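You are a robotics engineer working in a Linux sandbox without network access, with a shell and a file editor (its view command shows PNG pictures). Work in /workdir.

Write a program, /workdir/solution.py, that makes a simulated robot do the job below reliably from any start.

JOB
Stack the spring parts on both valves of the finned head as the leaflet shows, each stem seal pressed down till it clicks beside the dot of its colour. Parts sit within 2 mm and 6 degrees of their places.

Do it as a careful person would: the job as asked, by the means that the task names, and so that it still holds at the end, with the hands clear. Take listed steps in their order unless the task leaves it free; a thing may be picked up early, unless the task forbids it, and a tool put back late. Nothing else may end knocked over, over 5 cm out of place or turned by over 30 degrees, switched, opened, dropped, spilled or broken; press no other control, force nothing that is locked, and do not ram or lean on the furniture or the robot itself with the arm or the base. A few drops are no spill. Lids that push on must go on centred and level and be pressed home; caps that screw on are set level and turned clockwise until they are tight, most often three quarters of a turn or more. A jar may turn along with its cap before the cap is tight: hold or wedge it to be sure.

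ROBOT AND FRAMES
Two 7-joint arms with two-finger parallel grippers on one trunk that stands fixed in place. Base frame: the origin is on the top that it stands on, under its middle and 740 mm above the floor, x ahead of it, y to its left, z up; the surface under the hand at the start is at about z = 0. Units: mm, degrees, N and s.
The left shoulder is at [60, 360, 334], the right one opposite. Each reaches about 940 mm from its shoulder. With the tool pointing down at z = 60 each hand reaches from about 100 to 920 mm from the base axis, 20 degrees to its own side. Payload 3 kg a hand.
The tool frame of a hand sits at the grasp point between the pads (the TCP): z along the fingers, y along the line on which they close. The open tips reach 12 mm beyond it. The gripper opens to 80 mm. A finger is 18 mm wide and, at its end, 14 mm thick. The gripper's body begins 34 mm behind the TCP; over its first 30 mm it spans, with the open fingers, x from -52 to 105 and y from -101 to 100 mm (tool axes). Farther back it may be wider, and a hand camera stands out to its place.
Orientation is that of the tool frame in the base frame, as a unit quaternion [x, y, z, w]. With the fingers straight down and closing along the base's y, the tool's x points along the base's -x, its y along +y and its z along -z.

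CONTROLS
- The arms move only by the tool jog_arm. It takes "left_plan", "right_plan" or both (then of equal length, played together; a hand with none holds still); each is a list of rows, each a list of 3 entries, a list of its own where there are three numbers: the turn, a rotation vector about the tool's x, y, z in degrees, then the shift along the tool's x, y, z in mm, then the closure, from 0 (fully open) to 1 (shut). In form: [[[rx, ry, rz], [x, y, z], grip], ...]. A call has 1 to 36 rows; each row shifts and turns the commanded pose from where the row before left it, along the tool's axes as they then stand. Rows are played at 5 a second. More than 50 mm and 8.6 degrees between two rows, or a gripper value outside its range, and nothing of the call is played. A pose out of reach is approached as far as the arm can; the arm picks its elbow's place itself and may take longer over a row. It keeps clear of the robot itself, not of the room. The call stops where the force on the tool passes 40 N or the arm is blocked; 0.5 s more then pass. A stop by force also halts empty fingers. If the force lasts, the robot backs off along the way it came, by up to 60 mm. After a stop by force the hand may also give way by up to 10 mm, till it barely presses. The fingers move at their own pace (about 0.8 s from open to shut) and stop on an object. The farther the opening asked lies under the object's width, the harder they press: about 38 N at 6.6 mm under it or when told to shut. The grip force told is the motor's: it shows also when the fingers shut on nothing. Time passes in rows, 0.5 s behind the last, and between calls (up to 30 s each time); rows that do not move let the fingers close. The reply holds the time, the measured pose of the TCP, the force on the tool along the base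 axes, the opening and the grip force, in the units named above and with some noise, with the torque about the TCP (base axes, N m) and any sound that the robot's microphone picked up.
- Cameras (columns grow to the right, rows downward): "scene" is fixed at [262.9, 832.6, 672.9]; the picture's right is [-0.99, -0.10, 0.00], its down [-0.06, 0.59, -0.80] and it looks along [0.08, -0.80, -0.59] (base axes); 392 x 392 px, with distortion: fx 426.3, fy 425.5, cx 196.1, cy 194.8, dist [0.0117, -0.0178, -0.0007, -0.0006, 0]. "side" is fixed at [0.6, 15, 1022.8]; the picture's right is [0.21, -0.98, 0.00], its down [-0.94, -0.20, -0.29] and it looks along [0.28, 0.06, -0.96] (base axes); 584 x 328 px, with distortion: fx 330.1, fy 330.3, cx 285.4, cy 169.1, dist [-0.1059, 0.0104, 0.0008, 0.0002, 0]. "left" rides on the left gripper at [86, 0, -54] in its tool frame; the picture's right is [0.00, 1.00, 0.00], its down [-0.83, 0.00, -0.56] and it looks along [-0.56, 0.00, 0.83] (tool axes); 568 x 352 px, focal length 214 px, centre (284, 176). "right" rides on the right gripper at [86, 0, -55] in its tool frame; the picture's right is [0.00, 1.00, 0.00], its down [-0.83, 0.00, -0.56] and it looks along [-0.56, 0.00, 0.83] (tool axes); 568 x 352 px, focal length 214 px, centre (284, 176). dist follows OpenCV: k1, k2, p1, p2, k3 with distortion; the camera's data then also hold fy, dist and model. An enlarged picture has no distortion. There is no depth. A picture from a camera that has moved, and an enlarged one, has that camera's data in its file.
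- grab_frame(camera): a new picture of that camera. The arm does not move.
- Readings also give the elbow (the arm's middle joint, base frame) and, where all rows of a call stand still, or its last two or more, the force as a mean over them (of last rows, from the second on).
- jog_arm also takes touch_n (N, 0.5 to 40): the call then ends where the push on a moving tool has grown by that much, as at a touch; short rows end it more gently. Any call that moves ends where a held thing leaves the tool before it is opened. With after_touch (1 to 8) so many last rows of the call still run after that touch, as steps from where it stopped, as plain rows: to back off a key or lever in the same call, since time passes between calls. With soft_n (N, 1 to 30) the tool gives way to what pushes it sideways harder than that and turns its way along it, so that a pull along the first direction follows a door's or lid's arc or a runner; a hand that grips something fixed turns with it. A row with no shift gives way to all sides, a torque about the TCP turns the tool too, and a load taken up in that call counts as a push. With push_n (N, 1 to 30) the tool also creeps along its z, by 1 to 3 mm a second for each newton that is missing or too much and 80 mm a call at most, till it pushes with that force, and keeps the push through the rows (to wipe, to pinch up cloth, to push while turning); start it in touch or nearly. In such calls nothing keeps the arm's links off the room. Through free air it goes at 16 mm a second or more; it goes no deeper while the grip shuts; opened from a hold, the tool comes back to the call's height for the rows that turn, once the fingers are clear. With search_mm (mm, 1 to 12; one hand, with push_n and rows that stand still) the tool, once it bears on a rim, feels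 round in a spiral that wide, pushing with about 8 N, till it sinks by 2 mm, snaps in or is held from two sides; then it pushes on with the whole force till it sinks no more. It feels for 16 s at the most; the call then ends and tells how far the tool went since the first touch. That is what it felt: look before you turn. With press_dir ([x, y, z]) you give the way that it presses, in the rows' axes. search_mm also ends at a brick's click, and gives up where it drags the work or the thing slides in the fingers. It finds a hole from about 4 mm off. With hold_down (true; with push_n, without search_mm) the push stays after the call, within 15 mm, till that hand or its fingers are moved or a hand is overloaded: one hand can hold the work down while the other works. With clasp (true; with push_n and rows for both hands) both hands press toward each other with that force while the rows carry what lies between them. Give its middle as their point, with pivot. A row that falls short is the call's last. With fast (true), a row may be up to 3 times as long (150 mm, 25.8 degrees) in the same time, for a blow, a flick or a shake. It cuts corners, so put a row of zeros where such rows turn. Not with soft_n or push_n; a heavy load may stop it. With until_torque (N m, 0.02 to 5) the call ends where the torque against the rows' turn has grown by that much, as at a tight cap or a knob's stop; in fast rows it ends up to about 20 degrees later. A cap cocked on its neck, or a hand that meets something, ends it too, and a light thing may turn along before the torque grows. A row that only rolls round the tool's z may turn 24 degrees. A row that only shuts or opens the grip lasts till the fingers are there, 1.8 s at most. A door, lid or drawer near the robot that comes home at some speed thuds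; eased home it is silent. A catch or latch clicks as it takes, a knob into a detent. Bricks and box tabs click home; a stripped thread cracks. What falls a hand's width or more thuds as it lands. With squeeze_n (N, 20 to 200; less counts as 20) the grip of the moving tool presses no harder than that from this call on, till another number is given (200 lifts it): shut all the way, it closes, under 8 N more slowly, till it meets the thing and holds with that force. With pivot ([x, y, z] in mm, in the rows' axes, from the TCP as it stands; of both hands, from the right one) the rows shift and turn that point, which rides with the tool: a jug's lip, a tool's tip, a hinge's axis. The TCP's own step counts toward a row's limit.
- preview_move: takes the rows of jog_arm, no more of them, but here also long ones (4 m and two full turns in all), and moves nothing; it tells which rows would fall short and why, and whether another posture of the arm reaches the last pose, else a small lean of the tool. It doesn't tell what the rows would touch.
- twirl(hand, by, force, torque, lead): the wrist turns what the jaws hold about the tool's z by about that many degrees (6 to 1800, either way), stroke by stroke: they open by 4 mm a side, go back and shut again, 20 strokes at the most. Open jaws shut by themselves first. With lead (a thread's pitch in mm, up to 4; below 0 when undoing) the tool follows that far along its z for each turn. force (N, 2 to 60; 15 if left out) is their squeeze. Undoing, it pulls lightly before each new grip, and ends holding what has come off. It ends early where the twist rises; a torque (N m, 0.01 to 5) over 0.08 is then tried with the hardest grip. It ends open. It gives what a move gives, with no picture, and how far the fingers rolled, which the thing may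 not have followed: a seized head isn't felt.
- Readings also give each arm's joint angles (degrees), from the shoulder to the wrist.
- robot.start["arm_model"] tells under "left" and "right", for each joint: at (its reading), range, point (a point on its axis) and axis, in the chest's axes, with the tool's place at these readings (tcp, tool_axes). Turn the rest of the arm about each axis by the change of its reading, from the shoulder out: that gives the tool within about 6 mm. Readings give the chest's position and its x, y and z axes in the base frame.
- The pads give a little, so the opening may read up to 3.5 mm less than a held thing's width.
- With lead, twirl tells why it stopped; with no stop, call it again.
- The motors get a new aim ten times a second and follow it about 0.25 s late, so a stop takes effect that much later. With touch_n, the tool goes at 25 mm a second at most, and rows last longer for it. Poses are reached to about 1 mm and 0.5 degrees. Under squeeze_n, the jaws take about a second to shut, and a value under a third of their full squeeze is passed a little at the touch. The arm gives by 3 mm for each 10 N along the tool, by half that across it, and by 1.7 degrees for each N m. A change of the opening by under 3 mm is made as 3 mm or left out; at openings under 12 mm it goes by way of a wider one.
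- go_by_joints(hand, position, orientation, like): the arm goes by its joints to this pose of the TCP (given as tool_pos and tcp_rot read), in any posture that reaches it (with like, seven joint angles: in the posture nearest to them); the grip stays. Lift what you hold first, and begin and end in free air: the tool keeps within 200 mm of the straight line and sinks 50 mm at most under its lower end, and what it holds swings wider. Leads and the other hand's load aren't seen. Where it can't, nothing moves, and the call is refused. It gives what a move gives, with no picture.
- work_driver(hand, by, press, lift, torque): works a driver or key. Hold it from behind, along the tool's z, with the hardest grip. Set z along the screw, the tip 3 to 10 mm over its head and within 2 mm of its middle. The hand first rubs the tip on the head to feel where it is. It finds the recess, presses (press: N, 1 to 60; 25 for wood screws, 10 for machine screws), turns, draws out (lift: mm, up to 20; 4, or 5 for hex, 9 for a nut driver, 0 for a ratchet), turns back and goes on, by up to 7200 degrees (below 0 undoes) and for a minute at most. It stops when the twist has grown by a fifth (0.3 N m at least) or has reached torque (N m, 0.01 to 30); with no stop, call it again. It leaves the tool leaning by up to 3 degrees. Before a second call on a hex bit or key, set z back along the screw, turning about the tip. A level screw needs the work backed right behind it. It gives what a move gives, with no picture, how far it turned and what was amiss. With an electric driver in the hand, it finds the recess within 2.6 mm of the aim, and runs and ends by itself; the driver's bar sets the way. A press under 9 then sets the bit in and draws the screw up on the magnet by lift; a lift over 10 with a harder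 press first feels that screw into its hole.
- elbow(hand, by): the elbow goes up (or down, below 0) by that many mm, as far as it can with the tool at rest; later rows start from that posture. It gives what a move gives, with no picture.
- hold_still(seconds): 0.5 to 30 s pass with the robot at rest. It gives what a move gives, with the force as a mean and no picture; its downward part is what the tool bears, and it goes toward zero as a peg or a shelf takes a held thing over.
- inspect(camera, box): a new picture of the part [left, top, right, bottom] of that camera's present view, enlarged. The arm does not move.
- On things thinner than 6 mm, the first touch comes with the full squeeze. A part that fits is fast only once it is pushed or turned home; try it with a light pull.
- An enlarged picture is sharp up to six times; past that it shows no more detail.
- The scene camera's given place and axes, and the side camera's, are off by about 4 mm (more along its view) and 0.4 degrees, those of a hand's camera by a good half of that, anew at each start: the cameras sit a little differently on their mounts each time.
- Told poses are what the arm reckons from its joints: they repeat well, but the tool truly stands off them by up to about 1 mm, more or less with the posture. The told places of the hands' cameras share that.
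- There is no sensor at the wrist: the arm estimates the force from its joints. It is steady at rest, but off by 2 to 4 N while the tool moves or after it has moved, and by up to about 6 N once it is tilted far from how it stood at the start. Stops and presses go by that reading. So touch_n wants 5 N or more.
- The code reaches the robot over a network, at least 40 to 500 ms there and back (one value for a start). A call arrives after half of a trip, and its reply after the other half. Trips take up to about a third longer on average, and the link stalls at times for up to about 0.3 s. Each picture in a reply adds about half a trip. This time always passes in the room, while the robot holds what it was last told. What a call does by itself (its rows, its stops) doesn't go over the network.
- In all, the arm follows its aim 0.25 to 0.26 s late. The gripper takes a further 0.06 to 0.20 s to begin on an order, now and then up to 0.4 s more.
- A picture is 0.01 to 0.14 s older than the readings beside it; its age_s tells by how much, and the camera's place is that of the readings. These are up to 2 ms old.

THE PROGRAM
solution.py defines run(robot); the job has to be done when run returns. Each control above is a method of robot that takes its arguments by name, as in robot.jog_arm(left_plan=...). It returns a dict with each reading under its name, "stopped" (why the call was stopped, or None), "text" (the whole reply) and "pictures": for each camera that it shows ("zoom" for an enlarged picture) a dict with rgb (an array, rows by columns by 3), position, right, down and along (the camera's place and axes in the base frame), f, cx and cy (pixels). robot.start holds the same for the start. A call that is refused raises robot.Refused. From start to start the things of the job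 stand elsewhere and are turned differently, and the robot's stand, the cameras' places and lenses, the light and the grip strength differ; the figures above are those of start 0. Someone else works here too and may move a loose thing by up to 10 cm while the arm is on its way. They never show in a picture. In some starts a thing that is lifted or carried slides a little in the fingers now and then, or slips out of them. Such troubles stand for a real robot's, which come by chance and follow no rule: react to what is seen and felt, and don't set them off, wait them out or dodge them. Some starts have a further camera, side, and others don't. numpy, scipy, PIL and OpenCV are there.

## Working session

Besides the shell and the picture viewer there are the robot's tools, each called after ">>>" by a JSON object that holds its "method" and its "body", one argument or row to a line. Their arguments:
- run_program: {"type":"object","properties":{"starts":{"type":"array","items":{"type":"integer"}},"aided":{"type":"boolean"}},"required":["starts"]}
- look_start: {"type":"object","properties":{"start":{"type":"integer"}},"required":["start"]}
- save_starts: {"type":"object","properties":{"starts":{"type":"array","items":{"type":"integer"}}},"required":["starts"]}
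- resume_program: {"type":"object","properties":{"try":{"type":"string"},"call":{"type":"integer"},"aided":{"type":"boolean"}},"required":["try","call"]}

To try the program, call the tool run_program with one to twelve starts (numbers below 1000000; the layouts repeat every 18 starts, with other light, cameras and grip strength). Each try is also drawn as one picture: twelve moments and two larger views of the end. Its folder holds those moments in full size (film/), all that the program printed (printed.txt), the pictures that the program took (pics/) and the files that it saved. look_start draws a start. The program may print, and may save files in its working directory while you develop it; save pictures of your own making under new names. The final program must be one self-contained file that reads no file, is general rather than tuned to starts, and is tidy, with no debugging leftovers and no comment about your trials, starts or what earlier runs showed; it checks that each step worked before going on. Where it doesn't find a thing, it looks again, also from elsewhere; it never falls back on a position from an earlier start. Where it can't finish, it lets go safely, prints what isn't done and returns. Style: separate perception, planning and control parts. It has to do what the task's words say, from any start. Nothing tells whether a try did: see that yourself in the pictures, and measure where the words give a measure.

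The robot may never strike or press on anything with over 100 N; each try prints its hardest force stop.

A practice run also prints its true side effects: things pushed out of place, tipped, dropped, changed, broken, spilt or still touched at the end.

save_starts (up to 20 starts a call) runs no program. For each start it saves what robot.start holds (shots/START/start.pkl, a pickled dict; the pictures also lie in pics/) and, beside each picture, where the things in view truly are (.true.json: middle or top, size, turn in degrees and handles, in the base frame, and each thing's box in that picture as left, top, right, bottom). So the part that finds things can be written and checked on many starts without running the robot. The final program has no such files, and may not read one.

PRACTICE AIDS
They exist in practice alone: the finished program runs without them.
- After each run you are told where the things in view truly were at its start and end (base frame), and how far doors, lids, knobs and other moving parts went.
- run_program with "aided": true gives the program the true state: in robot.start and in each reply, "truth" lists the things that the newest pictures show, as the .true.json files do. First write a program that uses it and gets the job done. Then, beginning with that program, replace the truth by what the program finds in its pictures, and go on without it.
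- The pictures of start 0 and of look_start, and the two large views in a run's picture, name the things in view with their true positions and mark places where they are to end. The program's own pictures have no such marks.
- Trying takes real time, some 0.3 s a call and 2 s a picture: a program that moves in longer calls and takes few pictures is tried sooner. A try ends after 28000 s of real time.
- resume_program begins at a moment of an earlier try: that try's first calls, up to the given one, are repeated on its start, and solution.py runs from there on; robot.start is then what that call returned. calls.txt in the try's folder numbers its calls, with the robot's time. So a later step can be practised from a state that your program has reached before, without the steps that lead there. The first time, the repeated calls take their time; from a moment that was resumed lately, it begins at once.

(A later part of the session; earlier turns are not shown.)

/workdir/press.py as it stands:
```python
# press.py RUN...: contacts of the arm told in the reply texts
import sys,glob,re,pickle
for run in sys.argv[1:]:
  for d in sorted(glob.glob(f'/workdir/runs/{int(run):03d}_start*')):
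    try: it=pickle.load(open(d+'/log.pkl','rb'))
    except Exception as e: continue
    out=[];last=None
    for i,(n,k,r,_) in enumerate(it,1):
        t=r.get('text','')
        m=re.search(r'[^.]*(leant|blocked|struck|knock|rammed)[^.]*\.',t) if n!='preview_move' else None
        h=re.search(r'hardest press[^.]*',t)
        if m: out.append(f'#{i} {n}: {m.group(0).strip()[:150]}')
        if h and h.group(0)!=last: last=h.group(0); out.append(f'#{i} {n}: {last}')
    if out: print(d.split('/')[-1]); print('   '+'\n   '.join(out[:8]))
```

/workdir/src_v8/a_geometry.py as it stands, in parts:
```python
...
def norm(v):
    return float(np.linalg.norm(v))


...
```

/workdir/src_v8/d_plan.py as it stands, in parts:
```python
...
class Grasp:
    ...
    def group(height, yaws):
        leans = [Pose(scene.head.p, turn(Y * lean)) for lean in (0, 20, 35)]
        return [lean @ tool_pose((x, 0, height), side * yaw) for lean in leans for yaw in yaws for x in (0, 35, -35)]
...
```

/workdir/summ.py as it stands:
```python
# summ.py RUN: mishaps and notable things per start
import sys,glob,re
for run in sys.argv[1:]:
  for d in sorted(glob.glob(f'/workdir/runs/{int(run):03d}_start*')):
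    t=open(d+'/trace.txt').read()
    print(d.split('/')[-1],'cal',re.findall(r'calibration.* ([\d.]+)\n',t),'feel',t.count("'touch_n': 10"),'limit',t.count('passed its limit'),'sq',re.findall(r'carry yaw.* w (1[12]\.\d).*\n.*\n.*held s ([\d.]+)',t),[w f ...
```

>>> {"method": "run_program", "body": {
  "starts": [260,261,262,263,264,265,266,267,268,269]
}}

```text
start 260: the program ran to its end; ended at 535 s after 433 calls; force stops 0; side effects: none; picture: runs/067_start260/film.png
truly, at the start (base frame, mm): finned head middle [259.0, 8.0, 54.0], turned 72.0 degrees; spring seat middle [272.0, 155.0, 16.0], turned -90.0 degrees; inner spring middle [253.0, -178.0, 23.0], turned -93.0 degrees; outer spring middle [249.0, -248.0, 25.0], turned -93.0 degrees; spring retainer middle [272.0, 265.0, 16.0], turned -90.0 degrees; spring seat middle [328.0, 155.0, 16.0], turned -90.0 degrees; inner spring middle [309.0, -181.0, 23.0], turned -93.0 degrees; outer spring middle [305.0, -251.0, 25.0], turned -93.0 degrees; spring retainer middle [328.0, 265.0, 16.0], turned -90.0 degrees; green stem seal middle [272.0, 210.0, 11.0], turned -90.0 degrees; red stem seal middle [328.0, 210.0, 11.0], turned -90.0 degrees; spring leaflet middle [564.0, -18.0, 133.0], turned -94.0 degrees; spring tray middle [279.0, -215.0, 8.0], turned -93.0 degrees; seal tray middle [300.0, 210.0, 9.0], turned -90.0 degrees
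truly, at the end (base frame, mm): finned head middle [259.0, 8.0, 54.0], turned 72.0 degrees; spring seat middle [267.0, 36.0, 61.0], turned -60.0 degrees; inner spring middle [268.0, 36.0, 81.0], turned -92.0 degrees; outer spring middle [267.0, 35.0, 81.0], turned -62.0 degrees; spring retainer middle [267.0, 36.0, 99.0], turned -91.0 degrees; spring seat middle [250.0, -20.0, 61.0], turned -75.0 degrees; inner spring middle [250.0, -19.0, 81.0], turned -92.0 degrees; outer spring middle [250.0, -20.0, 81.0], turned -46.0 degrees; spring retainer middle [250.0, -20.0, 99.0], turned -90.0 degrees; green stem seal middle [250.0, -20.0, 71.0], turned -90.0 degrees; red stem seal middle [267.0, 36.0, 71.0], turned -89.0 degrees; spring leaflet middle [564.0, -18.0, 133.0], turned -94.0 degrees; seal tray middle [300.0, 211.0, 9.0], turned -90.0 degrees; spring tray middle [279.0, -213.0, 8.0], turned -93.0 degrees

start 261: the program ran to its end; ended at 1018 s after 675 calls; force stops 0; side effects: none; picture: runs/067_start261/film.png
truly, at the start (base frame, mm): finned head middle [171.0, -98.0, 54.0], turned -166.0 degrees; spring seat middle [222.0, 55.0, 16.0], turned -90.0 degrees; inner spring middle [225.0, -312.0, 23.0], turned -101.0 degrees; outer spring middle [212.0, -381.0, 25.0], turned -101.0 degrees; spring retainer middle [222.0, 165.0, 16.0], turned -90.0 degrees; spring seat middle [278.0, 55.0, 16.0], turned -90.0 degrees; inner spring middle [280.0, -323.0, 23.0], turned -101.0 degrees; outer spring middle [267.0, -392.0, 25.0], turned -101.0 degrees; spring retainer middle [278.0, 165.0, 16.0], turned -90.0 degrees; green stem seal middle [222.0, 110.0, 11.0], turned -90.0 degrees; red stem seal middle [278.0, 110.0, 11.0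], turned -90.0 degrees; spring leaflet middle [541.0, -98.0, 133.0], turned -86.0 degrees; spring tray middle [246.0, -352.0, 8.0], turned -101.0 degrees; seal tray middle [250.0, 110.0, 9.0], turned -90.0 degrees
truly, at the end (base frame, mm): finned head middle [171.0, -99.0, 54.0], turned -166.0 degrees; spring seat middle [143.0, -106.0, 61.0], turned -105.0 degrees; inner spring middle [143.0, -106.0, 81.0], turned -147.0 degrees; outer spring middle [143.0, -106.0, 81.0], turned -11.0 degrees; spring retainer middle [143.0, -106.0, 99.0], turned -30.0 degrees; spring seat middle [199.0, -92.0, 61.0], turned -90.0 degrees; inner spring middle [199.0, -92.0, 81.0], turned -131.0 degrees; outer spring middle [199.0, -91.0, 81.0], turned -146.0 degrees; spring retainer middle [199.0, -92.0, 99.0], turned -86.0 degrees; green stem seal middle [199.0, -92.0, 71.0], turned -119.0 degrees; red stem seal middle [143.0, -106.0, 71.0], turned -90.0 degrees; seal tray middle [251.0, 110.0, 9.0], turned -90.0 degrees; spring leaflet middle [541.0, -98.0, 133.0], turned -86.0 degrees
Looking again: the spring seat slipped out of the fingers
Looking again: the green stem seal slipped out of the fingers
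Looking again: the spring retainer slipped out of the fingers
Looking again: the spring retainer slipped out of the fingers

start 262: the program ran to its end; ended at 682 s after 496 calls; force stops 0; side effects: none; picture: runs/067_start262/film.png
truly, at the start (base frame, mm): finned head middle [306.0, -11.0, 54.0], turned 73.0 degrees; spring seat middle [222.0, 155.0, 16.0], turned -90.0 degrees; inner spring middle [221.0, -211.0, 23.0], turned -80.0 degrees; outer spring middle [233.0, -280.0, 25.0], turned -80.0 degrees; spring retainer middle [222.0, 265.0, 16.0], turned -90.0 degrees; spring seat middle [278.0, 155.0, 16.0], turned -90.0 degrees; inner spring middle [276.0, -201.0, 23.0], turned -80.0 degrees; outer spring middle [288.0, -270.0, 25.0], turned -80.0 degrees; spring retainer middle [278.0, 265.0, 16.0], turned -90.0 degrees; green stem seal middle [222.0, 210.0, 11.0], turned -90.0 degrees; red stem seal middle [278.0, 210.0, 11.0], turned -90.0 degrees; spring leaflet middle [528.0, -74.0, 133.0], turned -81.0 degrees; seal tray middle [250.0, 210.0, 9.0], turned -90.0 degrees; spring tray middle [255.0, -240.0, 8.0], turned -80.0 degrees
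truly, at the end (base frame, mm): finned head middle [305.0, -15.0, 54.0], turned 73.0 degrees; spring seat middle [296.0, -43.0, 61.0], turned -45.0 degrees; inner spring middle [296.0, -43.0, 81.0], turned -50.0 degrees; outer spring middle [297.0, -43.0, 81.0], turned -35.0 degrees; spring retainer middle [296.0, -43.0, 99.0], turned -30.0 degrees; spring seat middle [313.0, 13.0, 61.0], turned -105.0 degrees; inner spring middle [313.0, 13.0, 81.0], turned -81.0 degrees; outer spring middle [313.0, 13.0, 81.0], turned -50.0 degrees; spring retainer middle [313.0, 13.0, 99.0], turned -90.0 degrees; green stem seal middle [296.0, -43.0, 71.0], turned -90.0 degrees; red stem seal middle [313.0, 13.0, 71.0], turned -89.0 degrees; spring leaflet middle [528.0, -74.0, 133.0], turned -81.0 degrees; seal tray middle [250.0, 209.0, 9.0], turned -90.0 degrees; spring tray middle [254.0, -240.0, 8.0], turned -80.0 degrees
Looking again: the spring seat slipped out of the fingers
Looking again: the spring retainer slipped out of the fingers

start 263: the program ran to its end; ended at 774 s after 587 calls; force stops 0; side effects: none; picture: runs/067_start263/film.png
truly, at the start (base frame, mm): finned head middle [326.0, -25.0, 54.0], turned 31.0 degrees; spring seat middle [261.0, 157.0, 16.0], turned -92.0 degrees; inner spring middle [272.0, -199.0, 23.0], turned -110.0 degrees; outer spring middle [249.0, -265.0, 25.0], turned -110.0 degrees; spring retainer middle [265.0, 267.0, 16.0], turned -92.0 degrees; spring seat middle [317.0, 155.0, 16.0], turned -92.0 degrees; inner spring middle [325.0, -218.0, 23.0], turned -110.0 degrees; outer spring middle [301.0, -284.0, 25.0], turned -110.0 degrees; spring retainer middle [321.0, 265.0, 16.0], turned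 -92.0 degrees; red stem seal middle [319.0, 210.0, 11.0], turned -92.0 degrees; spring leaflet middle [561.0, 57.0, 133.0], turned -87.0 degrees; spring tray middle [287.0, -242.0, 8.0], turned -110.0 degrees
truly, at the end (base frame, mm): finned head middle [325.0, -25.0, 54.0], turned 31.0 degrees; spring seat middle [300.0, -40.0, 61.0], turned -137.0 degrees; inner spring middle [350.0, -10.0, 81.0], turned -107.0 degrees; outer spring middle [350.0, -10.0, 81.0], turned -109.0 degrees; spring retainer middle [300.0, -40.0, 99.0], turned -92.0 degrees; spring seat middle [350.0, -10.0, 61.0], turned -137.0 degrees; inner spring middle [300.0, -39.0, 81.0], turned -108.0 degrees; outer spring middle [300.0, -40.0, 81.0], turned -94.0 degrees; spring retainer middle [350.0, -10.0, 99.0], turned -166.0 degrees; green stem seal middle [301.0, -40.0, 71.0], turned -3.0 degrees; red stem seal middle [350.0, -10.0, 71.0], turned -89.0 degrees; spring leaflet middle [561.0, 57.0, 133.0], turned -87.0 degrees; seal tray middle [291.0, 211.0, 9.0], turned -92.0 degrees; spring tray middle [287.0, -242.0, 8.0], turned -109.0 degrees
Looking again: the green stem seal slipped out of the fingers
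Looking again: the spring retainer slipped out of the fingers

start 264: the program ran to its end; ended at 1001 s after 721 calls; force stops 0; side effects: none; picture: runs/067_start264/film.png
truly, at the start (base frame, mm): finned head middle [250.0, -101.0, 54.0], turned -12.0 degrees; spring seat middle [273.0, 54.0, 16.0], turned -87.0 degrees; inner spring middle [270.0, -311.0, 23.0], turned -103.0 degrees; outer spring middle [255.0, -380.0, 25.0], turned -103.0 degrees; spring retainer middle [267.0, 164.0, 16.0], turned -87.0 degrees; spring seat middle [329.0, 58.0, 16.0], turned -87.0 degrees; inner spring middle [325.0, -324.0, 23.0], turned -103.0 degrees; outer spring middle [309.0, -392.0, 25.0], turned -103.0 degrees; spring retainer middle [323.0, 167.0, 16.0], turned -87.0 degrees; green stem seal middle [270.0, 109.0, 11.0], turned -87.0 degrees; red stem seal middle [326.0, 113.0, 11.0], turned -87.0 degrees; spring leaflet middle [569.0, -214.0, 133.0], turned -88.0 degrees; spring tray middle [290.0, -352.0, 8.0], turned -103.0 degrees; seal tray middle [298.0, 111.0, 9.0], turned -87.0 degrees
truly, at the end (base frame, mm): finned head middle [244.0, -101.0, 54.0], turned -11.0 degrees; spring seat middle [272.0, -106.0, 61.0], turned 167.0 degrees; inner spring middle [216.0, -95.0, 81.0], turned 101.0 degrees; outer spring middle [272.0, -106.0, 81.0], turned 76.0 degrees; spring retainer middle [273.0, -107.0, 99.0], turned -72.0 degrees; spring seat middle [215.0, -95.0, 61.0], turned 168.0 degrees; inner spring middle [272.0, -107.0, 81.0], turned -105.0 degrees; outer spring middle [216.0, -95.0, 81.0], turned -104.0 degrees; spring retainer middle [216.0, -95.0, 99.0], turned -87.0 degrees; green stem seal middle [215.0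, -95.0, 71.0], turned -87.0 degrees; red stem seal middle [272.0, -107.0, 71.0], turned -120.0 degrees; seal tray middle [297.0, 111.0, 9.0], turned -87.0 degrees; spring leaflet middle [569.0, -214.0, 133.0], turned -88.0 degrees
Looking again: the red stem seal slipped out of the fingers
Looking again: the inner spring slipped out of the fingers

start 265: the program ran to its end; ended at 823 s after 643 calls; force stops 0; side effects: none; picture: runs/067_start265/film.png
truly, at the start (base frame, mm): finned head middle [185.0, -19.0, 54.0], turned -90.0 degrees; spring seat middle [222.0, 155.0, 16.0], turned -90.0 degrees; inner spring middle [199.0, -207.0, 23.0], turned -92.0 degrees; outer spring middle [196.0, -277.0, 25.0], turned -92.0 degrees; spring retainer middle [222.0, 265.0, 16.0], turned -90.0 degrees; spring seat middle [278.0, 155.0, 16.0], turned -90.0 degrees; inner spring middle [255.0, -210.0, 23.0], turned -92.0 degrees; outer spring middle [252.0, -280.0, 25.0], turned -92.0 degrees; spring retainer middle [278.0, 265.0, 16.0], turned -90.0 degrees; green stem seal middle [222.0, 210.0, 11.0], turned -90.0 degrees; red stem seal middle [278.0, 210.0, 11.0], turned -90.0 degrees; spring leaflet middle [477.0, -84.0, 133.0], turned -84.0 degrees; seal tray middle [250.0, 210.0, 9.0], turned -90.0 degrees; spring tray middle [226.0, -244.0, 8.0], turned -92.0 degrees
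truly, at the end (base frame, mm): finned head middle [186.0, -18.0, 54.0], turned -91.0 degrees; spring seat middle [185.0, -47.0, 61.0], turned -30.0 degrees; inner spring middle [185.0, -47.0, 81.0], turned -92.0 degrees; outer spring middle [185.0, -47.0, 81.0], turned 88.0 degrees; spring retainer middle [185.0, -47.0, 99.0], turned -105.0 degrees; spring seat middle [187.0, 11.0, 61.0], turned -91.0 degrees; inner spring middle [186.0, 11.0, 81.0], turned -122.0 degrees; outer spring middle [187.0, 11.0, 81.0], turned -95.0 degrees; spring retainer middle [187.0, 11.0, 99.0], turned -90.0 degrees; green stem seal middle [187.0, 11.0, 71.0], turned 16.0 degrees; red stem seal middle [186.0, -47.0, 71.0], turned -91.0 degrees; spring leaflet middle [477.0, -84.0, 133.0], turned -84.0 degrees; seal tray middle [250.0, 210.0, 9.0], turned -90.0 degrees; spring tray middle [226.0, -243.0, 8.0], turned -92.0 degrees
Looking again: the green stem seal slipped out of the fingers
Looking again: the fingers missed the green stem seal
Looking again: the outer spring slipped out of the fingers
Looking again: the outer spring slipped out of the fingers

start 266: the program ran to its end; ended at 1156 s after 706 calls; force stops 0; side effects: none; picture: runs/067_start266/film.png
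truly, at the start (base frame, mm): finned head middle [185.0, 61.0, 54.0], turned 74.0 degrees; spring seat middle [227.0, 206.0, 16.0], turned -91.0 degrees; inner spring middle [231.0, -202.0, 23.0], turned -59.0 degrees; outer spring middle [267.0, -262.0, 25.0], turned -59.0 degrees; spring retainer middle [230.0, 316.0, 16.0], turned -91.0 degrees; spring seat middle [283.0, 205.0, 16.0], turned -91.0 degrees; inner spring middle [280.0, -174.0, 23.0], turned -59.0 degrees; outer spring middle [315.0, -234.0, 25.0], turned -59.0 degrees; spring retainer middle [286.0, 315.0, 16.0], turned -91.0 degrees; spring leaflet middle [515.0, 98.0, 133.0], turned -87.0 degrees; seal tray middle [257.0, 261.0, 9.0], turned -91.0 degrees
truly, at the end (base frame, mm): finned head middle [185.0, 61.0, 54.0], turned 74.0 degrees; spring seat middle [194.0, 89.0, 61.0], turned 163.0 degrees; inner spring middle [178.0, 33.0, 81.0], turned -30.0 degrees; outer spring middle [178.0, 33.0, 81.0], turned -15.0 degrees; spring retainer middle [194.0, 89.0, 99.0], turned -99.0 degrees; spring seat middle [178.0, 33.0, 61.0], turned -60.0 degrees; inner spring middle [193.0, 89.0, 81.0], turned -59.0 degrees; outer spring middle [193.0, 89.0, 81.0], turned -86.0 degrees; spring retainer middle [178.0, 33.0, 99.0], turned -59.0 degrees; green stem seal middle [178.0, 33.0, 71.0], turned -89.0 degrees; spring leaflet middle [515.0, 98.0, 133.0], turned -87.0 degrees; spring tray middle [273.0, -218.0, 8.0], turned -60.0 degrees; seal tray middle [256.0, 260.0, 9.0], turned -91.0 degrees
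Looking again: the red stem seal slipped out of the fingers
Looking again: the outer spring slipped out of the fingers
Looking again: the outer spring slipped out of the fingers
Looking again: the spring retainer slipped out of the fingers
Looking again: the spring retainer slipped out of the fingers

start 267: the program ran to its end; ended at 991 s after 752 calls; force stops 0; side effects: none; picture: runs/067_start267/film.png
truly, at the start (base frame, mm): finned head middle [330.0, -39.0, 54.0], turned -175.0 degrees; spring seat middle [283.0, 98.0, 16.0], turned -81.0 degrees; inner spring middle [284.0, -267.0, 23.0], turned -78.0 degrees; outer spring middle [299.0, -336.0, 25.0], turned -78.0 degrees; spring retainer middle [267.0, 207.0, 16.0], turned -81.0 degrees; spring seat middle [339.0, 107.0, 16.0], turned -81.0 degrees; inner spring middle [339.0, -255.0, 23.0], turned -78.0 degrees; outer spring middle [354.0, -324.0, 25.0], turned -78.0 degrees; spring retainer middle [322.0, 215.0, 16.0], turned -81.0 degrees; green stem seal middle [275.0, 152.0, 11.0], turned -81.0 degrees; red stem seal middle [330.0, 161.0, 11.0], turned -81.0 degrees; spring leaflet middle [539.0, -65.0, 133.0], turned -93.0 degrees; seal tray middle [303.0, 157.0, 9.0], turned -81.0 degrees; spring tray middle [319.0, -296.0, 8.0], turned -78.0 degrees
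truly, at the end (base frame, mm): finned head middle [330.0, -39.0, 54.0], turned -174.0 degrees; spring seat middle [301.0, -42.0, 61.0], turned -80.0 degrees; inner spring middle [359.0, -36.0, 81.0], turned -106.0 degrees; outer spring middle [359.0, -36.0, 81.0], turned -31.0 degrees; spring retainer middle [301.0, -42.0, 99.0], turned -77.0 degrees; spring seat middle [359.0, -36.0, 61.0], turned 176.0 degrees; inner spring middle [301.0, -42.0, 81.0], turned -47.0 degrees; outer spring middle [301.0, -42.0, 81.0], turned -46.0 degrees; spring retainer middle [359.0, -36.0, 99.0], turned -80.0 degrees; green stem seal middle [359.0, -36.0, 71.0], turned 169.0 degrees; red stem seal middle [301.0, -42.0, 71.0], turned 108.0 degrees; spring leaflet middle [539.0, -65.0, 133.0], turned -93.0 degrees; seal tray middle [303.0, 157.0, 9.0], turned -81.0 degrees
Looking again: the spring seat slipped out of the fingers
Looking again: the red stem seal slipped out of the fingers
Looking again: the green stem seal slipped out of the fingers
Looking again: the outer spring slipped out of the fingers

start 268: the program ran to its end; ended at 1004 s after 657 calls; force stops 0; side effects: none; picture: runs/067_start268/film.png
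truly, at the start (base frame, mm): finned head middle [335.0, -38.0, 54.0], turned -170.0 degrees; spring seat middle [278.0, 148.0, 16.0], turned -80.0 degrees; inner spring middle [275.0, -236.0, 23.0], turned -69.0 degrees; outer spring middle [300.0, -301.0, 25.0], turned -69.0 degrees; spring retainer middle [258.0, 256.0, 16.0], turned -80.0 degrees; spring seat middle [333.0, 158.0, 16.0], turned -80.0 degrees; inner spring middle [327.0, -215.0, 23.0], turned -69.0 degrees; outer spring middle [352.0, -280.0, 25.0], turned -69.0 degrees; spring retainer middle [313.0, 266.0, 16.0], turned -80.0 degrees; green stem seal middle [268.0, 202.0, 11.0], turned -80.0 degrees; red stem seal middle [323.0, 212.0, 11.0], turned -80.0 degrees; spring leaflet middle [572.0, 51.0, 133.0], turned -89.0 degrees; seal tray middle [296.0, 207.0, 9.0], turned -80.0 degrees; spring tray middle [313.0, -258.0, 8.0], turned -69.0 degrees
truly, at the end (base frame, mm): finned head middle [335.0, -38.0, 54.0], turned -169.0 degrees; spring seat middle [306.0, -43.0, 61.0], turned 151.0 degrees; inner spring middle [363.0, -33.0, 81.0], turned -4.0 degrees; outer spring middle [363.0, -33.0, 81.0], turned -38.0 degrees; spring retainer middle [306.0, -43.0, 99.0], turned -78.0 degrees; spring seat middle [363.0, -33.0, 61.0], turned -77.0 degrees; inner spring middle [306.0, -43.0, 81.0], turned -42.0 degrees; outer spring middle [307.0, -43.0, 81.0], turned -80.0 degrees; spring retainer middle [363.0, -33.0, 99.0], turned -78.0 degrees; green stem seal middle [363.0, -32.0, 71.0], turned -83.0 degrees; red stem seal middle [306.0, -43.0, 71.0], turned -77.0 degrees; spring leaflet middle [572.0, 51.0, 133.0], turned -89.0 degrees; seal tray middle [294.0, 204.0, 9.0], turned -80.0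 degrees; spring tray middle [313.0, -257.0, 8.0], turned -69.0 degrees
Looking again: the spring seat slipped out of the fingers
Looking again: the spring seat slipped out of the fingers
Looking again: the fingers missed the spring seat
Looking again: the inner spring slipped out of the fingers
Looking again: the outer spring slipped out of the fingers
Looking again: the outer spring slipped out of the fingers

start 269: the program ran to its end; ended at 731 s after 648 calls; force stops 0; side effects: none; picture: runs/067_start269/film.png
truly, at the start (base frame, mm): finned head middle [263.0, -110.0, 54.0], turned 152.0 degrees; spring seat middle [222.0, 55.0, 16.0], turned -90.0 degrees; inner spring middle [238.0, -325.0, 23.0], turned -68.0 degrees; outer spring middle [264.0, -390.0, 25.0], turned -68.0 degrees; spring retainer middle [222.0, 165.0, 16.0], turned -90.0 degrees; spring seat middle [278.0, 55.0, 16.0], turned -90.0 degrees; inner spring middle [290.0, -304.0, 23.0], turned -68.0 degrees; outer spring middle [316.0, -369.0, 25.0], turned -68.0 degrees; spring retainer middle [278.0, 165.0, 16.0], turned -90.0 degrees; green stem seal middle [222.0, 110.0, 11.0], turned -90.0 degrees; red stem seal middle [278.0, 110.0, 11.0], turned -90.0 degrees; spring leaflet middle [495.0, -97.0, 133.0], turned -87.0 degrees; spring tray middle [277.0, -347.0, 8.0], turned -68.0 degrees
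truly, at the end (base frame, mm): finned head middle [262.0, -111.0, 54.0], turned 152.0 degrees; spring seat middle [287.0, -125.0, 61.0], turned -102.0 degrees; inner spring middle [287.0, -124.0, 81.0], turned -39.0 degrees; outer spring middle [287.0, -125.0, 81.0], turned -99.0 degrees; spring retainer middle [287.0, -124.0, 99.0], turned -72.0 degrees; spring seat middle [237.0, -97.0, 61.0], turned -66.0 degrees; inner spring middle [237.0, -97.0, 81.0], turned -67.0 degrees; outer spring middle [236.0, -97.0, 81.0], turned -99.0 degrees; spring retainer middle [236.0, -97.0, 99.0], turned -58.0 degrees; green stem seal middle [288.0, -124.0, 71.0], turned -89.0 degrees; red stem seal middle [236.0, -97.0, 71.0], turned -105.0 degrees; spring leaflet middle [495.0, -97.0, 133.0], turned -87.0 degrees; seal tray middle [250.0, 110.0, 9.0], turned -90.0 degrees
Looking again: the spring seat slipped out of the fingers
Looking again: the spring retainer slipped out of the fingers
```

```bash
cd /workdir && python summ.py 67; python press.py 67; for s in 067_start262 067_start264; do echo $s; grep -E "head OK|STEP|MISHAP|grasp" runs/$s/trace.txt | python -c "
import sys,re,numpy as np
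last=None;ctx=[]
for l in sys.stdin:
    if 'head OK' in l:
        p=np.array([float(x) for x in re.search(r'\[(.*?)\]',l).group(1).split()])
        n=int(re.search(r'#(\d+)',l).group(1))
        if last is not None and n>75 and np.linalg.norm((p-last)[:2])>1.5: print('  ',ctx[-1].strip()[:90],'|',l.strip()[:60],'from',last)
        last=p
    else: ctx.append(l)
"; done
```

```text
067_start260 cal ['0.08', '0.06'] feel 0 limit 0 sq [] ['UNWIND'] []
067_start261 cal ['0.11', '0.07'] feel 2 limit 0 sq [] ['HANDOVER', 'UNWIND'] ['#106', '#233', '#471', '#617']
067_start262 cal ['0.04', '0.06'] feel 0 limit 0 sq [] ['UNWIND'] ['#104', '#426']
067_start263 cal ['0.12', '0.15'] feel 0 limit 0 sq [] ['HANDOVER', 'SETDOWN'] ['#194', '#452']
067_start264 cal ['0.10', '0.11'] feel 10 limit 0 sq [] ['HANDOVER', 'SETDOWN'] ['#160', '#307']
067_start265 cal ['0.10', '0.09'] feel 3 limit 0 sq [] ['HANDOVER'] ['#199', '#272', '#466', '#543']
067_start266 cal ['0.12', '0.05'] feel 0 limit 0 sq [] ['UNWIND'] ['#159', '#342', '#378', '#558', '#645']
067_start267 cal ['0.07', '0.04'] feel 1 limit 0 sq [('12.2', '0.69')] ['HANDOVER', 'SETDOWN'] ['#130', '#232', '#417', '#602']
067_start268 cal ['0.05', '0.09'] feel 0 limit 0 sq [] [] ['#107', '#148', '#180', '#387', '#450', '#486']
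067_start269 cal ['0.10', '0.12'] feel 0 limit 0 sq [] ['UNWIND'] ['#112', '#558']
067_start262
   grasp #214 right [221.26 209.47  19.  ] yaw 165 tilt 0 open 12 inhand [0. 0. 8.] slant 0 b | #243 head OK s 0.87 [304.06 -15.    58.05] 73.12 px 2.7 from [305.22 -11.46  57.99]
067_start264
   grasp #183 right [325.5  107.22  22.81] yaw 104 tilt 24 open 12 inhand [0.   0.   8.47] sl | #222 head OK s 0.89 [ 244.72 -100.66   57.83] -12.07 px 2.8 from [ 249.97 -101.27   57.79]
```

```bash
cd /workdir && cat mk.sh && ./mk.sh final && wc -l solution.py && awk 'length>120' solution.py | wc -l && python -m pyflakes solution.py 2>&1 | head; diff -rq src src_v8
```

```text
#!/bin/sh
# mk.sh final | mk.sh [chance of an injected drop per carry]
cd /workdir
if [ "$1" = final ]; then cat src/[a-y]_*.py > solution.py; else cat src/[a-z]_*.py | sed "s/__INJECT__/${1:-0}/; s/__WHICH__/$2/; s/__STEPS__/${3:-:}/g; s/__SETUP__/${4:-pass}/" > solution.py; fi
python -c "import solution" && wc -l solution.py
2013 solution.py
2013 solution.py
0
python3.13: No module named pyflakes
```

```bash
cd /workdir && sed -n 1,420p solution.py
```

```text
"""Stack the spring parts on both valves of the finned head.

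The leaflet's order is: seats, stem seals (each pressed till it clicks, beside the dot of its
colour), inner springs, outer springs, retainers.

The file has five parts: geometry, the models of the things, perception (pictures to poses),
planning (poses to clear ways) and control (the arms, and the job itself).
Units are mm, degrees, N and s. Poses are in the base frame unless a name says otherwise.
"""
from contextlib import suppress
from dataclasses import dataclass
from functools import cached_property
from itertools import combinations, product

import cv2
import numpy as np
from scipy.optimize import least_squares
from scipy.spatial.transform import Rotation


# ======================================================================================
# Geometry
# ======================================================================================

X, Y, Z = np.eye(3)


def vec(*values):
    return np.array(values, float)


def unit(v):
    return v / np.maximum(np.linalg.norm(v, axis=-1, keepdims=True), 1e-9)


def norm(v):
    return float(np.linalg.norm(v))


def turn(by):
    """The rotation matrix of a rotation vector in degrees."""
    return Rotation.from_rotvec(np.radians(by)).as_matrix()


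def rotvec(matrix):
    return np.degrees(Rotation.from_matrix(matrix).as_rotvec())


def swing(a, b):
    """The smallest rotation that takes the unit vector a to b."""
    axis = np.cross(a, b)
    return turn(unit(axis) * np.degrees(np.arctan2(norm(axis), a @ b)))


def angle_between(a, b):
    return float(np.degrees(np.arccos(np.clip(a @ b, -1, 1))))


def bearing(v):
    return float(np.degrees(np.arctan2(v[1], v[0])))


def wrapped(angle):
    return (angle + 180.0) % 360.0 - 180.0


def grid(xs, ys, zs):
    return np.array(list(product(xs, ys, zs)), float)


def spread(low, high, step):
    return np.linspace(low, high, int(np.ceil((high - low) / step)) + 1)


class Pose:
    """A rigid frame. pose @ other chains two frames; pose @ points carries points out of it."""

    def __init__(self, p=(0, 0, 0), R=None):
        self.p = np.array(p, float)
        self.R = np.eye(3) if R is None else np.array(R, float)

    def __matmul__(self, other):
        if isinstance(other, Pose):
            return Pose(self.R @ other.p + self.p, self.R @ other.R)
        return np.asarray(other, float) @ self.R.T + self.p

    def inv(self):
        return Pose(-self.R.T @ self.p, self.R.T)

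    def shifted(self, by):
        return Pose(self.p + by, self.R)

    def turned(self, by):
        """Turned about its own origin by a rotation vector in the outer frame."""
        return Pose(self.p, turn(by) @ self.R)

    @property
    def axis(self):
        return self.R[:, 2]

    @property
    def lean(self):
        """The angle between its z and the vertical."""
        return angle_between(self.axis, Z)

    def flipped(self):
        return Pose(self.p, self.R * (1, -1, -1))


# ======================================================================================
# Models. Each shape tells which points are inside it and which edges it shows to an eye,
# both in its own frame.
# ======================================================================================

def circle(radius, centre, count):
    """Points on a level circle, and the tangents there."""
    a = np.arange(count) * 2 * np.pi / count
    c, s, zero = np.cos(a), np.sin(a), np.zeros(count)
    return centre + radius * np.stack([c, s, zero], 1), np.stack([-s, c, zero], 1)


def joined(curves):
    return tuple(np.concatenate(parts) for parts in zip(*curves))


class Shape:
    """It lies within a cylinder of its radius and height about its frame's origin."""

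    @property
    def extent(self):
        return float(np.hypot(self.radius, self.height / 2))

    @cached_property
    def hull(self):
        return np.concatenate([circle(self.radius, z * Z, 16)[0] for z in spread(-self.height / 2, self.height / 2, 8)])

    @property
    def is_flat(self):
        return self.height < self.radius


class Turned(Shape):
    """A solid of revolution, from its section: corners (radius, z), z from its underside."""

    GRAIN = 0.05
    spins, reversible = (0,), False

    def __init__(self, section):
        section = np.array(section, float)
        self.radius, self.height = section[:, 0].max(), np.ptp(section[:, 1])
        self.section = section - (0, self.height / 2)
        size = np.ceil(vec(self.height, self.radius) / self.GRAIN).astype(int) + 2
        filled = cv2.fillPoly(np.zeros(size, np.uint8), [np.rint(section / self.GRAIN).astype(np.int32)], 1)
        self.filled = cv2.erode(filled, np.ones((3, 3)), borderValue=0).astype(bool)
        self.wall = np.sort(self.section[self.section[:, 0] == self.radius, 1])

    def inside(self, q):
        row = np.rint((q[..., 2] + self.height / 2) / self.GRAIN).astype(int)
        col = np.rint(np.hypot(q[..., 0], q[..., 1]) / self.GRAIN).astype(int)
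        rows, cols = self.filled.shape
        return self.filled[np.clip(row, 0, rows - 1), np.clip(col, 0, cols - 1)]

    def edges(self, eye, up):
        curves = [circle(r, z * Z, int(16 + 3.5 * r)) for r, z in self.section]
        distance = np.hypot(eye[0], eye[1])
        if np.ptp(self.wall) > 5 and distance > 2 * self.radius:
            for side in (-1, 1):
                a = np.arctan2(eye[1], eye[0]) + side * np.arccos(self.radius / distance)
                line = [(self.radius * np.cos(a), self.radius * np.sin(a), z)
                        for z in np.arange(self.wall[0] + 0.5, self.wall[1])]
                curves.append((np.array(line), np.tile(Z, (len(line), 1))))
        return joined(curves)

    def skin(self, eye):
        """Points amid its faces."""
        middles = (self.section + np.roll(self.section, 1, 0)) / 2
        lengths = np.linalg.norm(self.section - np.roll(self.section, 1, 0), axis=1)
        return np.concatenate([circle(r, z * Z, int(r * length / 2) + 1)[0]
                               for (r, z), length in zip(middles, lengths)])


class Squashed(Shape):
    """A solid of revolution that is pressed to a width, along a direction in its own frame."""

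    spins, reversible = (0,), False

    def __init__(self, shape, direction, width):
        self.shape, self.radius, self.height, self.wall = shape, shape.radius, shape.height, shape.wall
        self.strain = np.eye(3) + (width / (2 * shape.radius) - 1) * np.outer(direction, direction)
        self.relief = np.linalg.inv(self.strain)

    def inside(self, q):
        return self.shape.inside(q @ self.relief)

    def edges(self, eye, up):
        return [vectors @ self.strain for vectors in self.shape.edges(eye @ self.relief, up)]


class Coil(Shape):
    """A right-handed spring. The wire's middle line climbs by rise; its end turns climb less."""

    spins, reversible = tuple(range(0, 360, 20)), True

    def __init__(self, radius, height, middle, wire, turns, rise, end_turns, end_rise, shiny=False):
        self.radius, self.height, self.middle, self.wire = radius, height, middle, wire
        self.turns, self.shiny, self.wall = turns, shiny, vec(-height / 2, height / 2)
        self.knots = (vec(0, end_turns, turns - end_turns, turns),
                      vec(0, end_rise, rise - end_rise, rise) - rise / 2)
        t = np.arange(0.02, turns, 1 / 37)
        self.line = self.at(t)
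        self.tangents = unit(self.at(t + 0.01) - self.at(t - 0.01))

    def at(self, t):
        a = 2 * np.pi * t
        return np.stack([self.middle * np.cos(a), self.middle * np.sin(a), np.interp(t, *self.knots)], -1)

    def inside(self, q):
        phase = np.arctan2(q[..., 1], q[..., 0]) / (2 * np.pi) % 1
        t = np.rint(np.interp(q[..., 2], *self.knots[::-1]) - phase) + phase
        t += 1.0 * (t < 0) - 1.0 * (t > self.turns)
        across = np.hypot(q[..., 0], q[..., 1]) - self.middle
        return np.hypot(across, q[..., 2] - np.interp(t, *self.knots)) < 0.93 * self.wire

    def edges(self, eye, up):
        out = unit(np.cross(self.tangents, eye - self.line))
        out, line, tangents = joined([(side * out, self.line, self.tangents) for side in (-1, 1)])
        keep = (out @ up > -0.2) | (not self.shiny)     # a shiny wire's underside mirrors the ground
        return (line + self.wire * out)[keep], tangents[keep]

    def skin(self, eye):
        return self.line + self.wire * unit(eye - self.line)


class Boxes(Shape):
    """Boxes along the frame's axes, each as its ranges in x, y and z."""

    def __init__(self, ranges):
        ranges = np.sort(np.array(ranges, float), axis=2)
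        self.middles, self.halves = ranges.mean(2), np.ptp(ranges, axis=2) / 2
        signs = np.array([(x, y, z) for x in (-1, 1) for y in (-1, 1) for z in (-1, 1)])
        self.corners = (self.middles[:, None] + signs * self.halves[:, None]).reshape(-1, 3)
        self.radius, self.height = np.linalg.norm(self.corners, axis=1).max(), 0.0

    def inside(self, q):
        return np.all(np.abs(q[..., None, :] - self.middles) < self.halves, -1).any(-1)

    def distance(self, q):
        beyond = np.abs(q[..., None, :] - self.middles) - self.halves
        return (np.linalg.norm(np.maximum(beyond, 0), axis=-1) + np.minimum(beyond.max(-1), 0)).min(-1)


TIP, PAD = 12.6, 9.0                            # the fingers' reach beyond the TCP, and half their width
FULL_OPENING = 80.0
HAND_BODY = [((-32, 32), (-102, 102), (-100, -34)),
             ((-53, 0), (-45, 45), (-100, -42)),
             ((0, 107), (-40, 40), (-110, -45)),
             ((0, 116), (-40, 40), (-110, -58)),
             ((-60, 60), (-60, 60), (-280, -100))]


def finger_boxes(opening, travel=0.0):
    """The room that the fingers take up as each shuts by that travel."""
    half = opening / 2
    return [box for side in (-1, 1) for box in (
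        ((-PAD - 0.3, PAD + 0.3), side * vec(half - travel - 0.4, half + 14.5), (-7, TIP)),
        ((-11, 11), side * vec(half - travel + 7, half + 28), (-37, -7)))]


DECK_Z = 58.0                                   # the head's top face over the table
DECK_HALF = vec(58, 39)
STEM_TOP = 49.0                                 # over the deck
VALVES = {"red": vec(29, 0, 0), "green": vec(-29, 0, 0)}
DOTS = {colour: valve + (0, -26, 0.15) for colour, valve in VALVES.items()}
LEAFLET_WIDTH, LEAFLET_TOP = 420.0, vec(135, 0, 265)    # its top, from the middle of its front foot


class Head(Shape):
    """The finned head: origin amid the deck, x from the green valve to the red one."""

    radius, height = 34.0, 100.0
    holes = [vec(x, y, -0.35) for x in (-48, 48) for y in (-27, 27)]

    def inside(self, q):
        r, z = np.hypot(np.abs(q[..., 0]) - VALVES["red"][0], q[..., 1]), q[..., 2]
        return (z > 0) & (z < STEM_TOP + 1) & (r < np.where(z < 15, 7, 4.5))

    def edges(self, eye, up):
        return joined([circle(5.3, dot, 48) for dot in DOTS.values()]
                      + [circle(2.97, hole, 20) for hole in self.holes])


HEAD = Head()
HEAD_BODY = Boxes([((-x, x), (-y, y), (-DECK_Z, top)) for x, y, top in ((75, 45, -15), (60, 60, -15), (55, 36, -4))])


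@dataclass(frozen=True, eq=False)
class Kind:
    """A kind of part. Heights are those of its middle."""
    name: str
    shape: object
    tint: object        # how well a colour (red over green, green over blue, lightness) suits it
    least_tint: float   # what that has to be where such a part is expected
    sure_tint: float    # and where it isn't
    stock_z: float      # its height in its tray
    hold: float         # how far over its middle the TCP grips it
    bite: float         # the least length of its wall that the pads need
    share: float        # how far up from its middle the fingers may reach when they pass it on
    take: float         # how far over its middle the other hand's TCP then grips it
    entry: float        # its height over the deck when it comes to the first close fit
    release: float      # its height over the deck when the fingers let it go
    drop: float         # how far short of that they may let it go
    place: float        # its height over the deck when it is in place
    slack: float = 1.8  # how much higher than that it may seem to be
    clarity: float = 1  # how well its edges show
    soft: bool = False  # it squashes in a firm grip, unless there is a peg in it


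def seal_kind(colour, tint):
    section = [(6.1, 0), (7.47, 0), (7.47, 8.5), (7, 9.9), (6.2, 11.2), (5.75, 12), (3.55, 12), (3.55, 7), (6.1, 7)]
    return Kind(f"{colour} stem seal", Turned(section), tint, 0.25, 0.35, stock_z=11, hold=8, bite=3.5, share=-1.2,
                take=11.6, entry=48, release=13, drop=8, place=13, soft=True)


SEAT = Kind("spring seat",
            Turned([(6.2, 0), (15.45, 0), (15.45, 2.5), (11.08, 2.5), (11.08, 4), (10.08, 5), (6.2, 5)]),
            lambda u, v, light: np.minimum(v - u, 0.3) + np.minimum(light + 0.1, 0), -0.3, -0.15,
            stock_z=15.5, hold=8, bite=0.7, share=4, take=8, entry=16.5, release=2.5, drop=2.5, place=2.5,
            clarity=1.2)
SEALS = {"red": seal_kind("red", lambda u, v, light: u - np.abs(v)),
         "green": seal_kind("green", lambda u, v, light: -u + np.minimum(v, 0))}
INNER = Kind("inner spring", Coil(11, 35, 9.67, 1.0, 7.0, 32.15, 0.9, 1.47, shiny=True),
             lambda u, v, light: 0.5 - np.abs(u) - np.abs(v), 0.15, 0.25,
             stock_z=22.5, hold=10, bite=8, share=-4, take=13, entry=36.5, release=22.5, drop=4, place=22.5,
             slack=4.5, clarity=0.8)
OUTER = Kind("outer spring", Coil(15, 40, 13.09, 1.73, 5.6, 37.3, 1.08, 3.4),
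             lambda u, v, light: np.minimum(-v, 0.1 - u), 0.2, 0.25,
             stock_z=25, hold=12, bite=8, share=-4, take=13, entry=60, release=22.5, drop=4, place=22.5)
RETAINER = Kind("spring retainer",
                Turned([(3.8, 1), (4.7, 0), (6.7, 0), (8, 1.3), (8, 4), (10, 4), (11.1, 4.8), (11.1, 6),
                        (14.43, 6), (14.43, 8.5), (14.05, 9), (5.13, 9)]),
                lambda u, v, light: -0.5 * light - np.abs(u + 0.1) - np.abs(v + 0.05), -0.33, 0.05,
                stock_z=15.5, hold=10, bite=1.2, share=7, take=10, entry=53.5, release=45.5, drop=2.5, place=41)


class Tray(Shape):
    """A tray: origin under its middle, x along it. Rows of two pegs hold the parts."""

    HALF, RIM, FLOOR = vec(90, 65), 10.0, 5.0
    radius, height = 0.0, 0.0

    def __init__(self, *rows):
        """Each row is its x, its kinds, and the radius and the top of each step of its pegs."""
        self.slots = [(vec(x, y, 0), kinds) for x, kinds, _ in rows for y in (-28, 28)]
        self.steps = [(vec(x, y, top), radius) for x, _, steps in rows for y in (-28, 28) for radius, top in steps]

    def inside(self, q):
        return np.zeros(q.shape[:-1], bool)

    def outline(self, inset, corner):
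        """Points and tangents along the rim's top, that far in from its outside, but for the corners."""
        curves = []
        for (along, across), side in product(((0, 1), (1, 0)), (-1, 1)):
            t, tangent = np.arange(corner - self.HALF[along], self.HALF[along] - corner + 1, 2.5), np.eye(3)[along]
            points = t[:, None] * tangent + side * (self.HALF[across] - inset) * np.eye(3)[across] + self.RIM * Z
            curves.append((points, np.tile(tangent, (len(t), 1))))
        return joined(curves)

    def edges(self, eye, up):
        return joined([self.outline(0, 12), self.outline(3, 12)] + [circle(r, top, 20) for top, r in self.steps])

    def points(self):
        """Points on all that stands out of its floor."""
        return np.concatenate([self.outline(0, 3)[0], self.outline(3, 3)[0]]
                              + [circle(r, top, 16)[0] for top, r in self.steps])


TRAYS = [Tray((-55, [SEAT], [(10, 13), (5.7, 18)]), (0, list(SEALS.values()), [(5.3, 10), (3, 17)]),
              (55, [RETAINER], [(7.5, 11), (3, 18)])),
         Tray((-35, [INNER], [(7.6, 15)]), (35, [OUTER], [(10.3, 15)]))]

STEPS = [(kind or SEALS[colour], colour) for kind in (SEAT, None, INNER, OUTER, RETAINER) for colour in VALVES]


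# ======================================================================================
# Perception
# ======================================================================================

def sample(image, uv, how=cv2.INTER_LINEAR):
    """The image's values at these pixels, a list or a table of them."""
    uv = np.atleast_2d(uv).astype(np.float32)
    table = uv if uv.ndim == 3 else uv[:, None]
    values = cv2.remap(image, table[..., 0], table[..., 1], how, borderMode=cv2.BORDER_REPLICATE)
    return values if uv.ndim == 3 else values[:, 0]


def told_camera(picture):
    axes = np.array([picture["right"], picture["down"], picture["along"]], float).T
    left, _, right = np.linalg.svd(axes)
    return Pose(picture["position"], left @ right)


class View:
    """A hand camera's picture, with the pose of the camera."""

    def __init__(self, picture, correction=Pose(), cast=(0, 0), screens=()):
        self.rgb = np.asarray(picture["rgb"], np.float32)
        self.cast = cast                        # the colour that white things have
        self.f = float(picture["f"])
        self.centre = vec(picture["cx"], picture["cy"]) - 0.5
        self.told = told_camera(picture)
        self.camera = self.told @ correction
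        self.screens = list(screens)            # (shape, pose) of things that hide others

    def project(self, points):
        q = (np.asarray(points, float) - self.camera.p) @ self.camera.R
        return self.centre + self.f * q[..., :2] / np.maximum(q[..., 2:], 1e-3)

    def rays(self, uv):
        xy = (np.asarray(uv, float) - self.centre) / self.f
        return np.concatenate([xy, np.ones_like(xy[..., :1])], -1) @ self.camera.R.T
```

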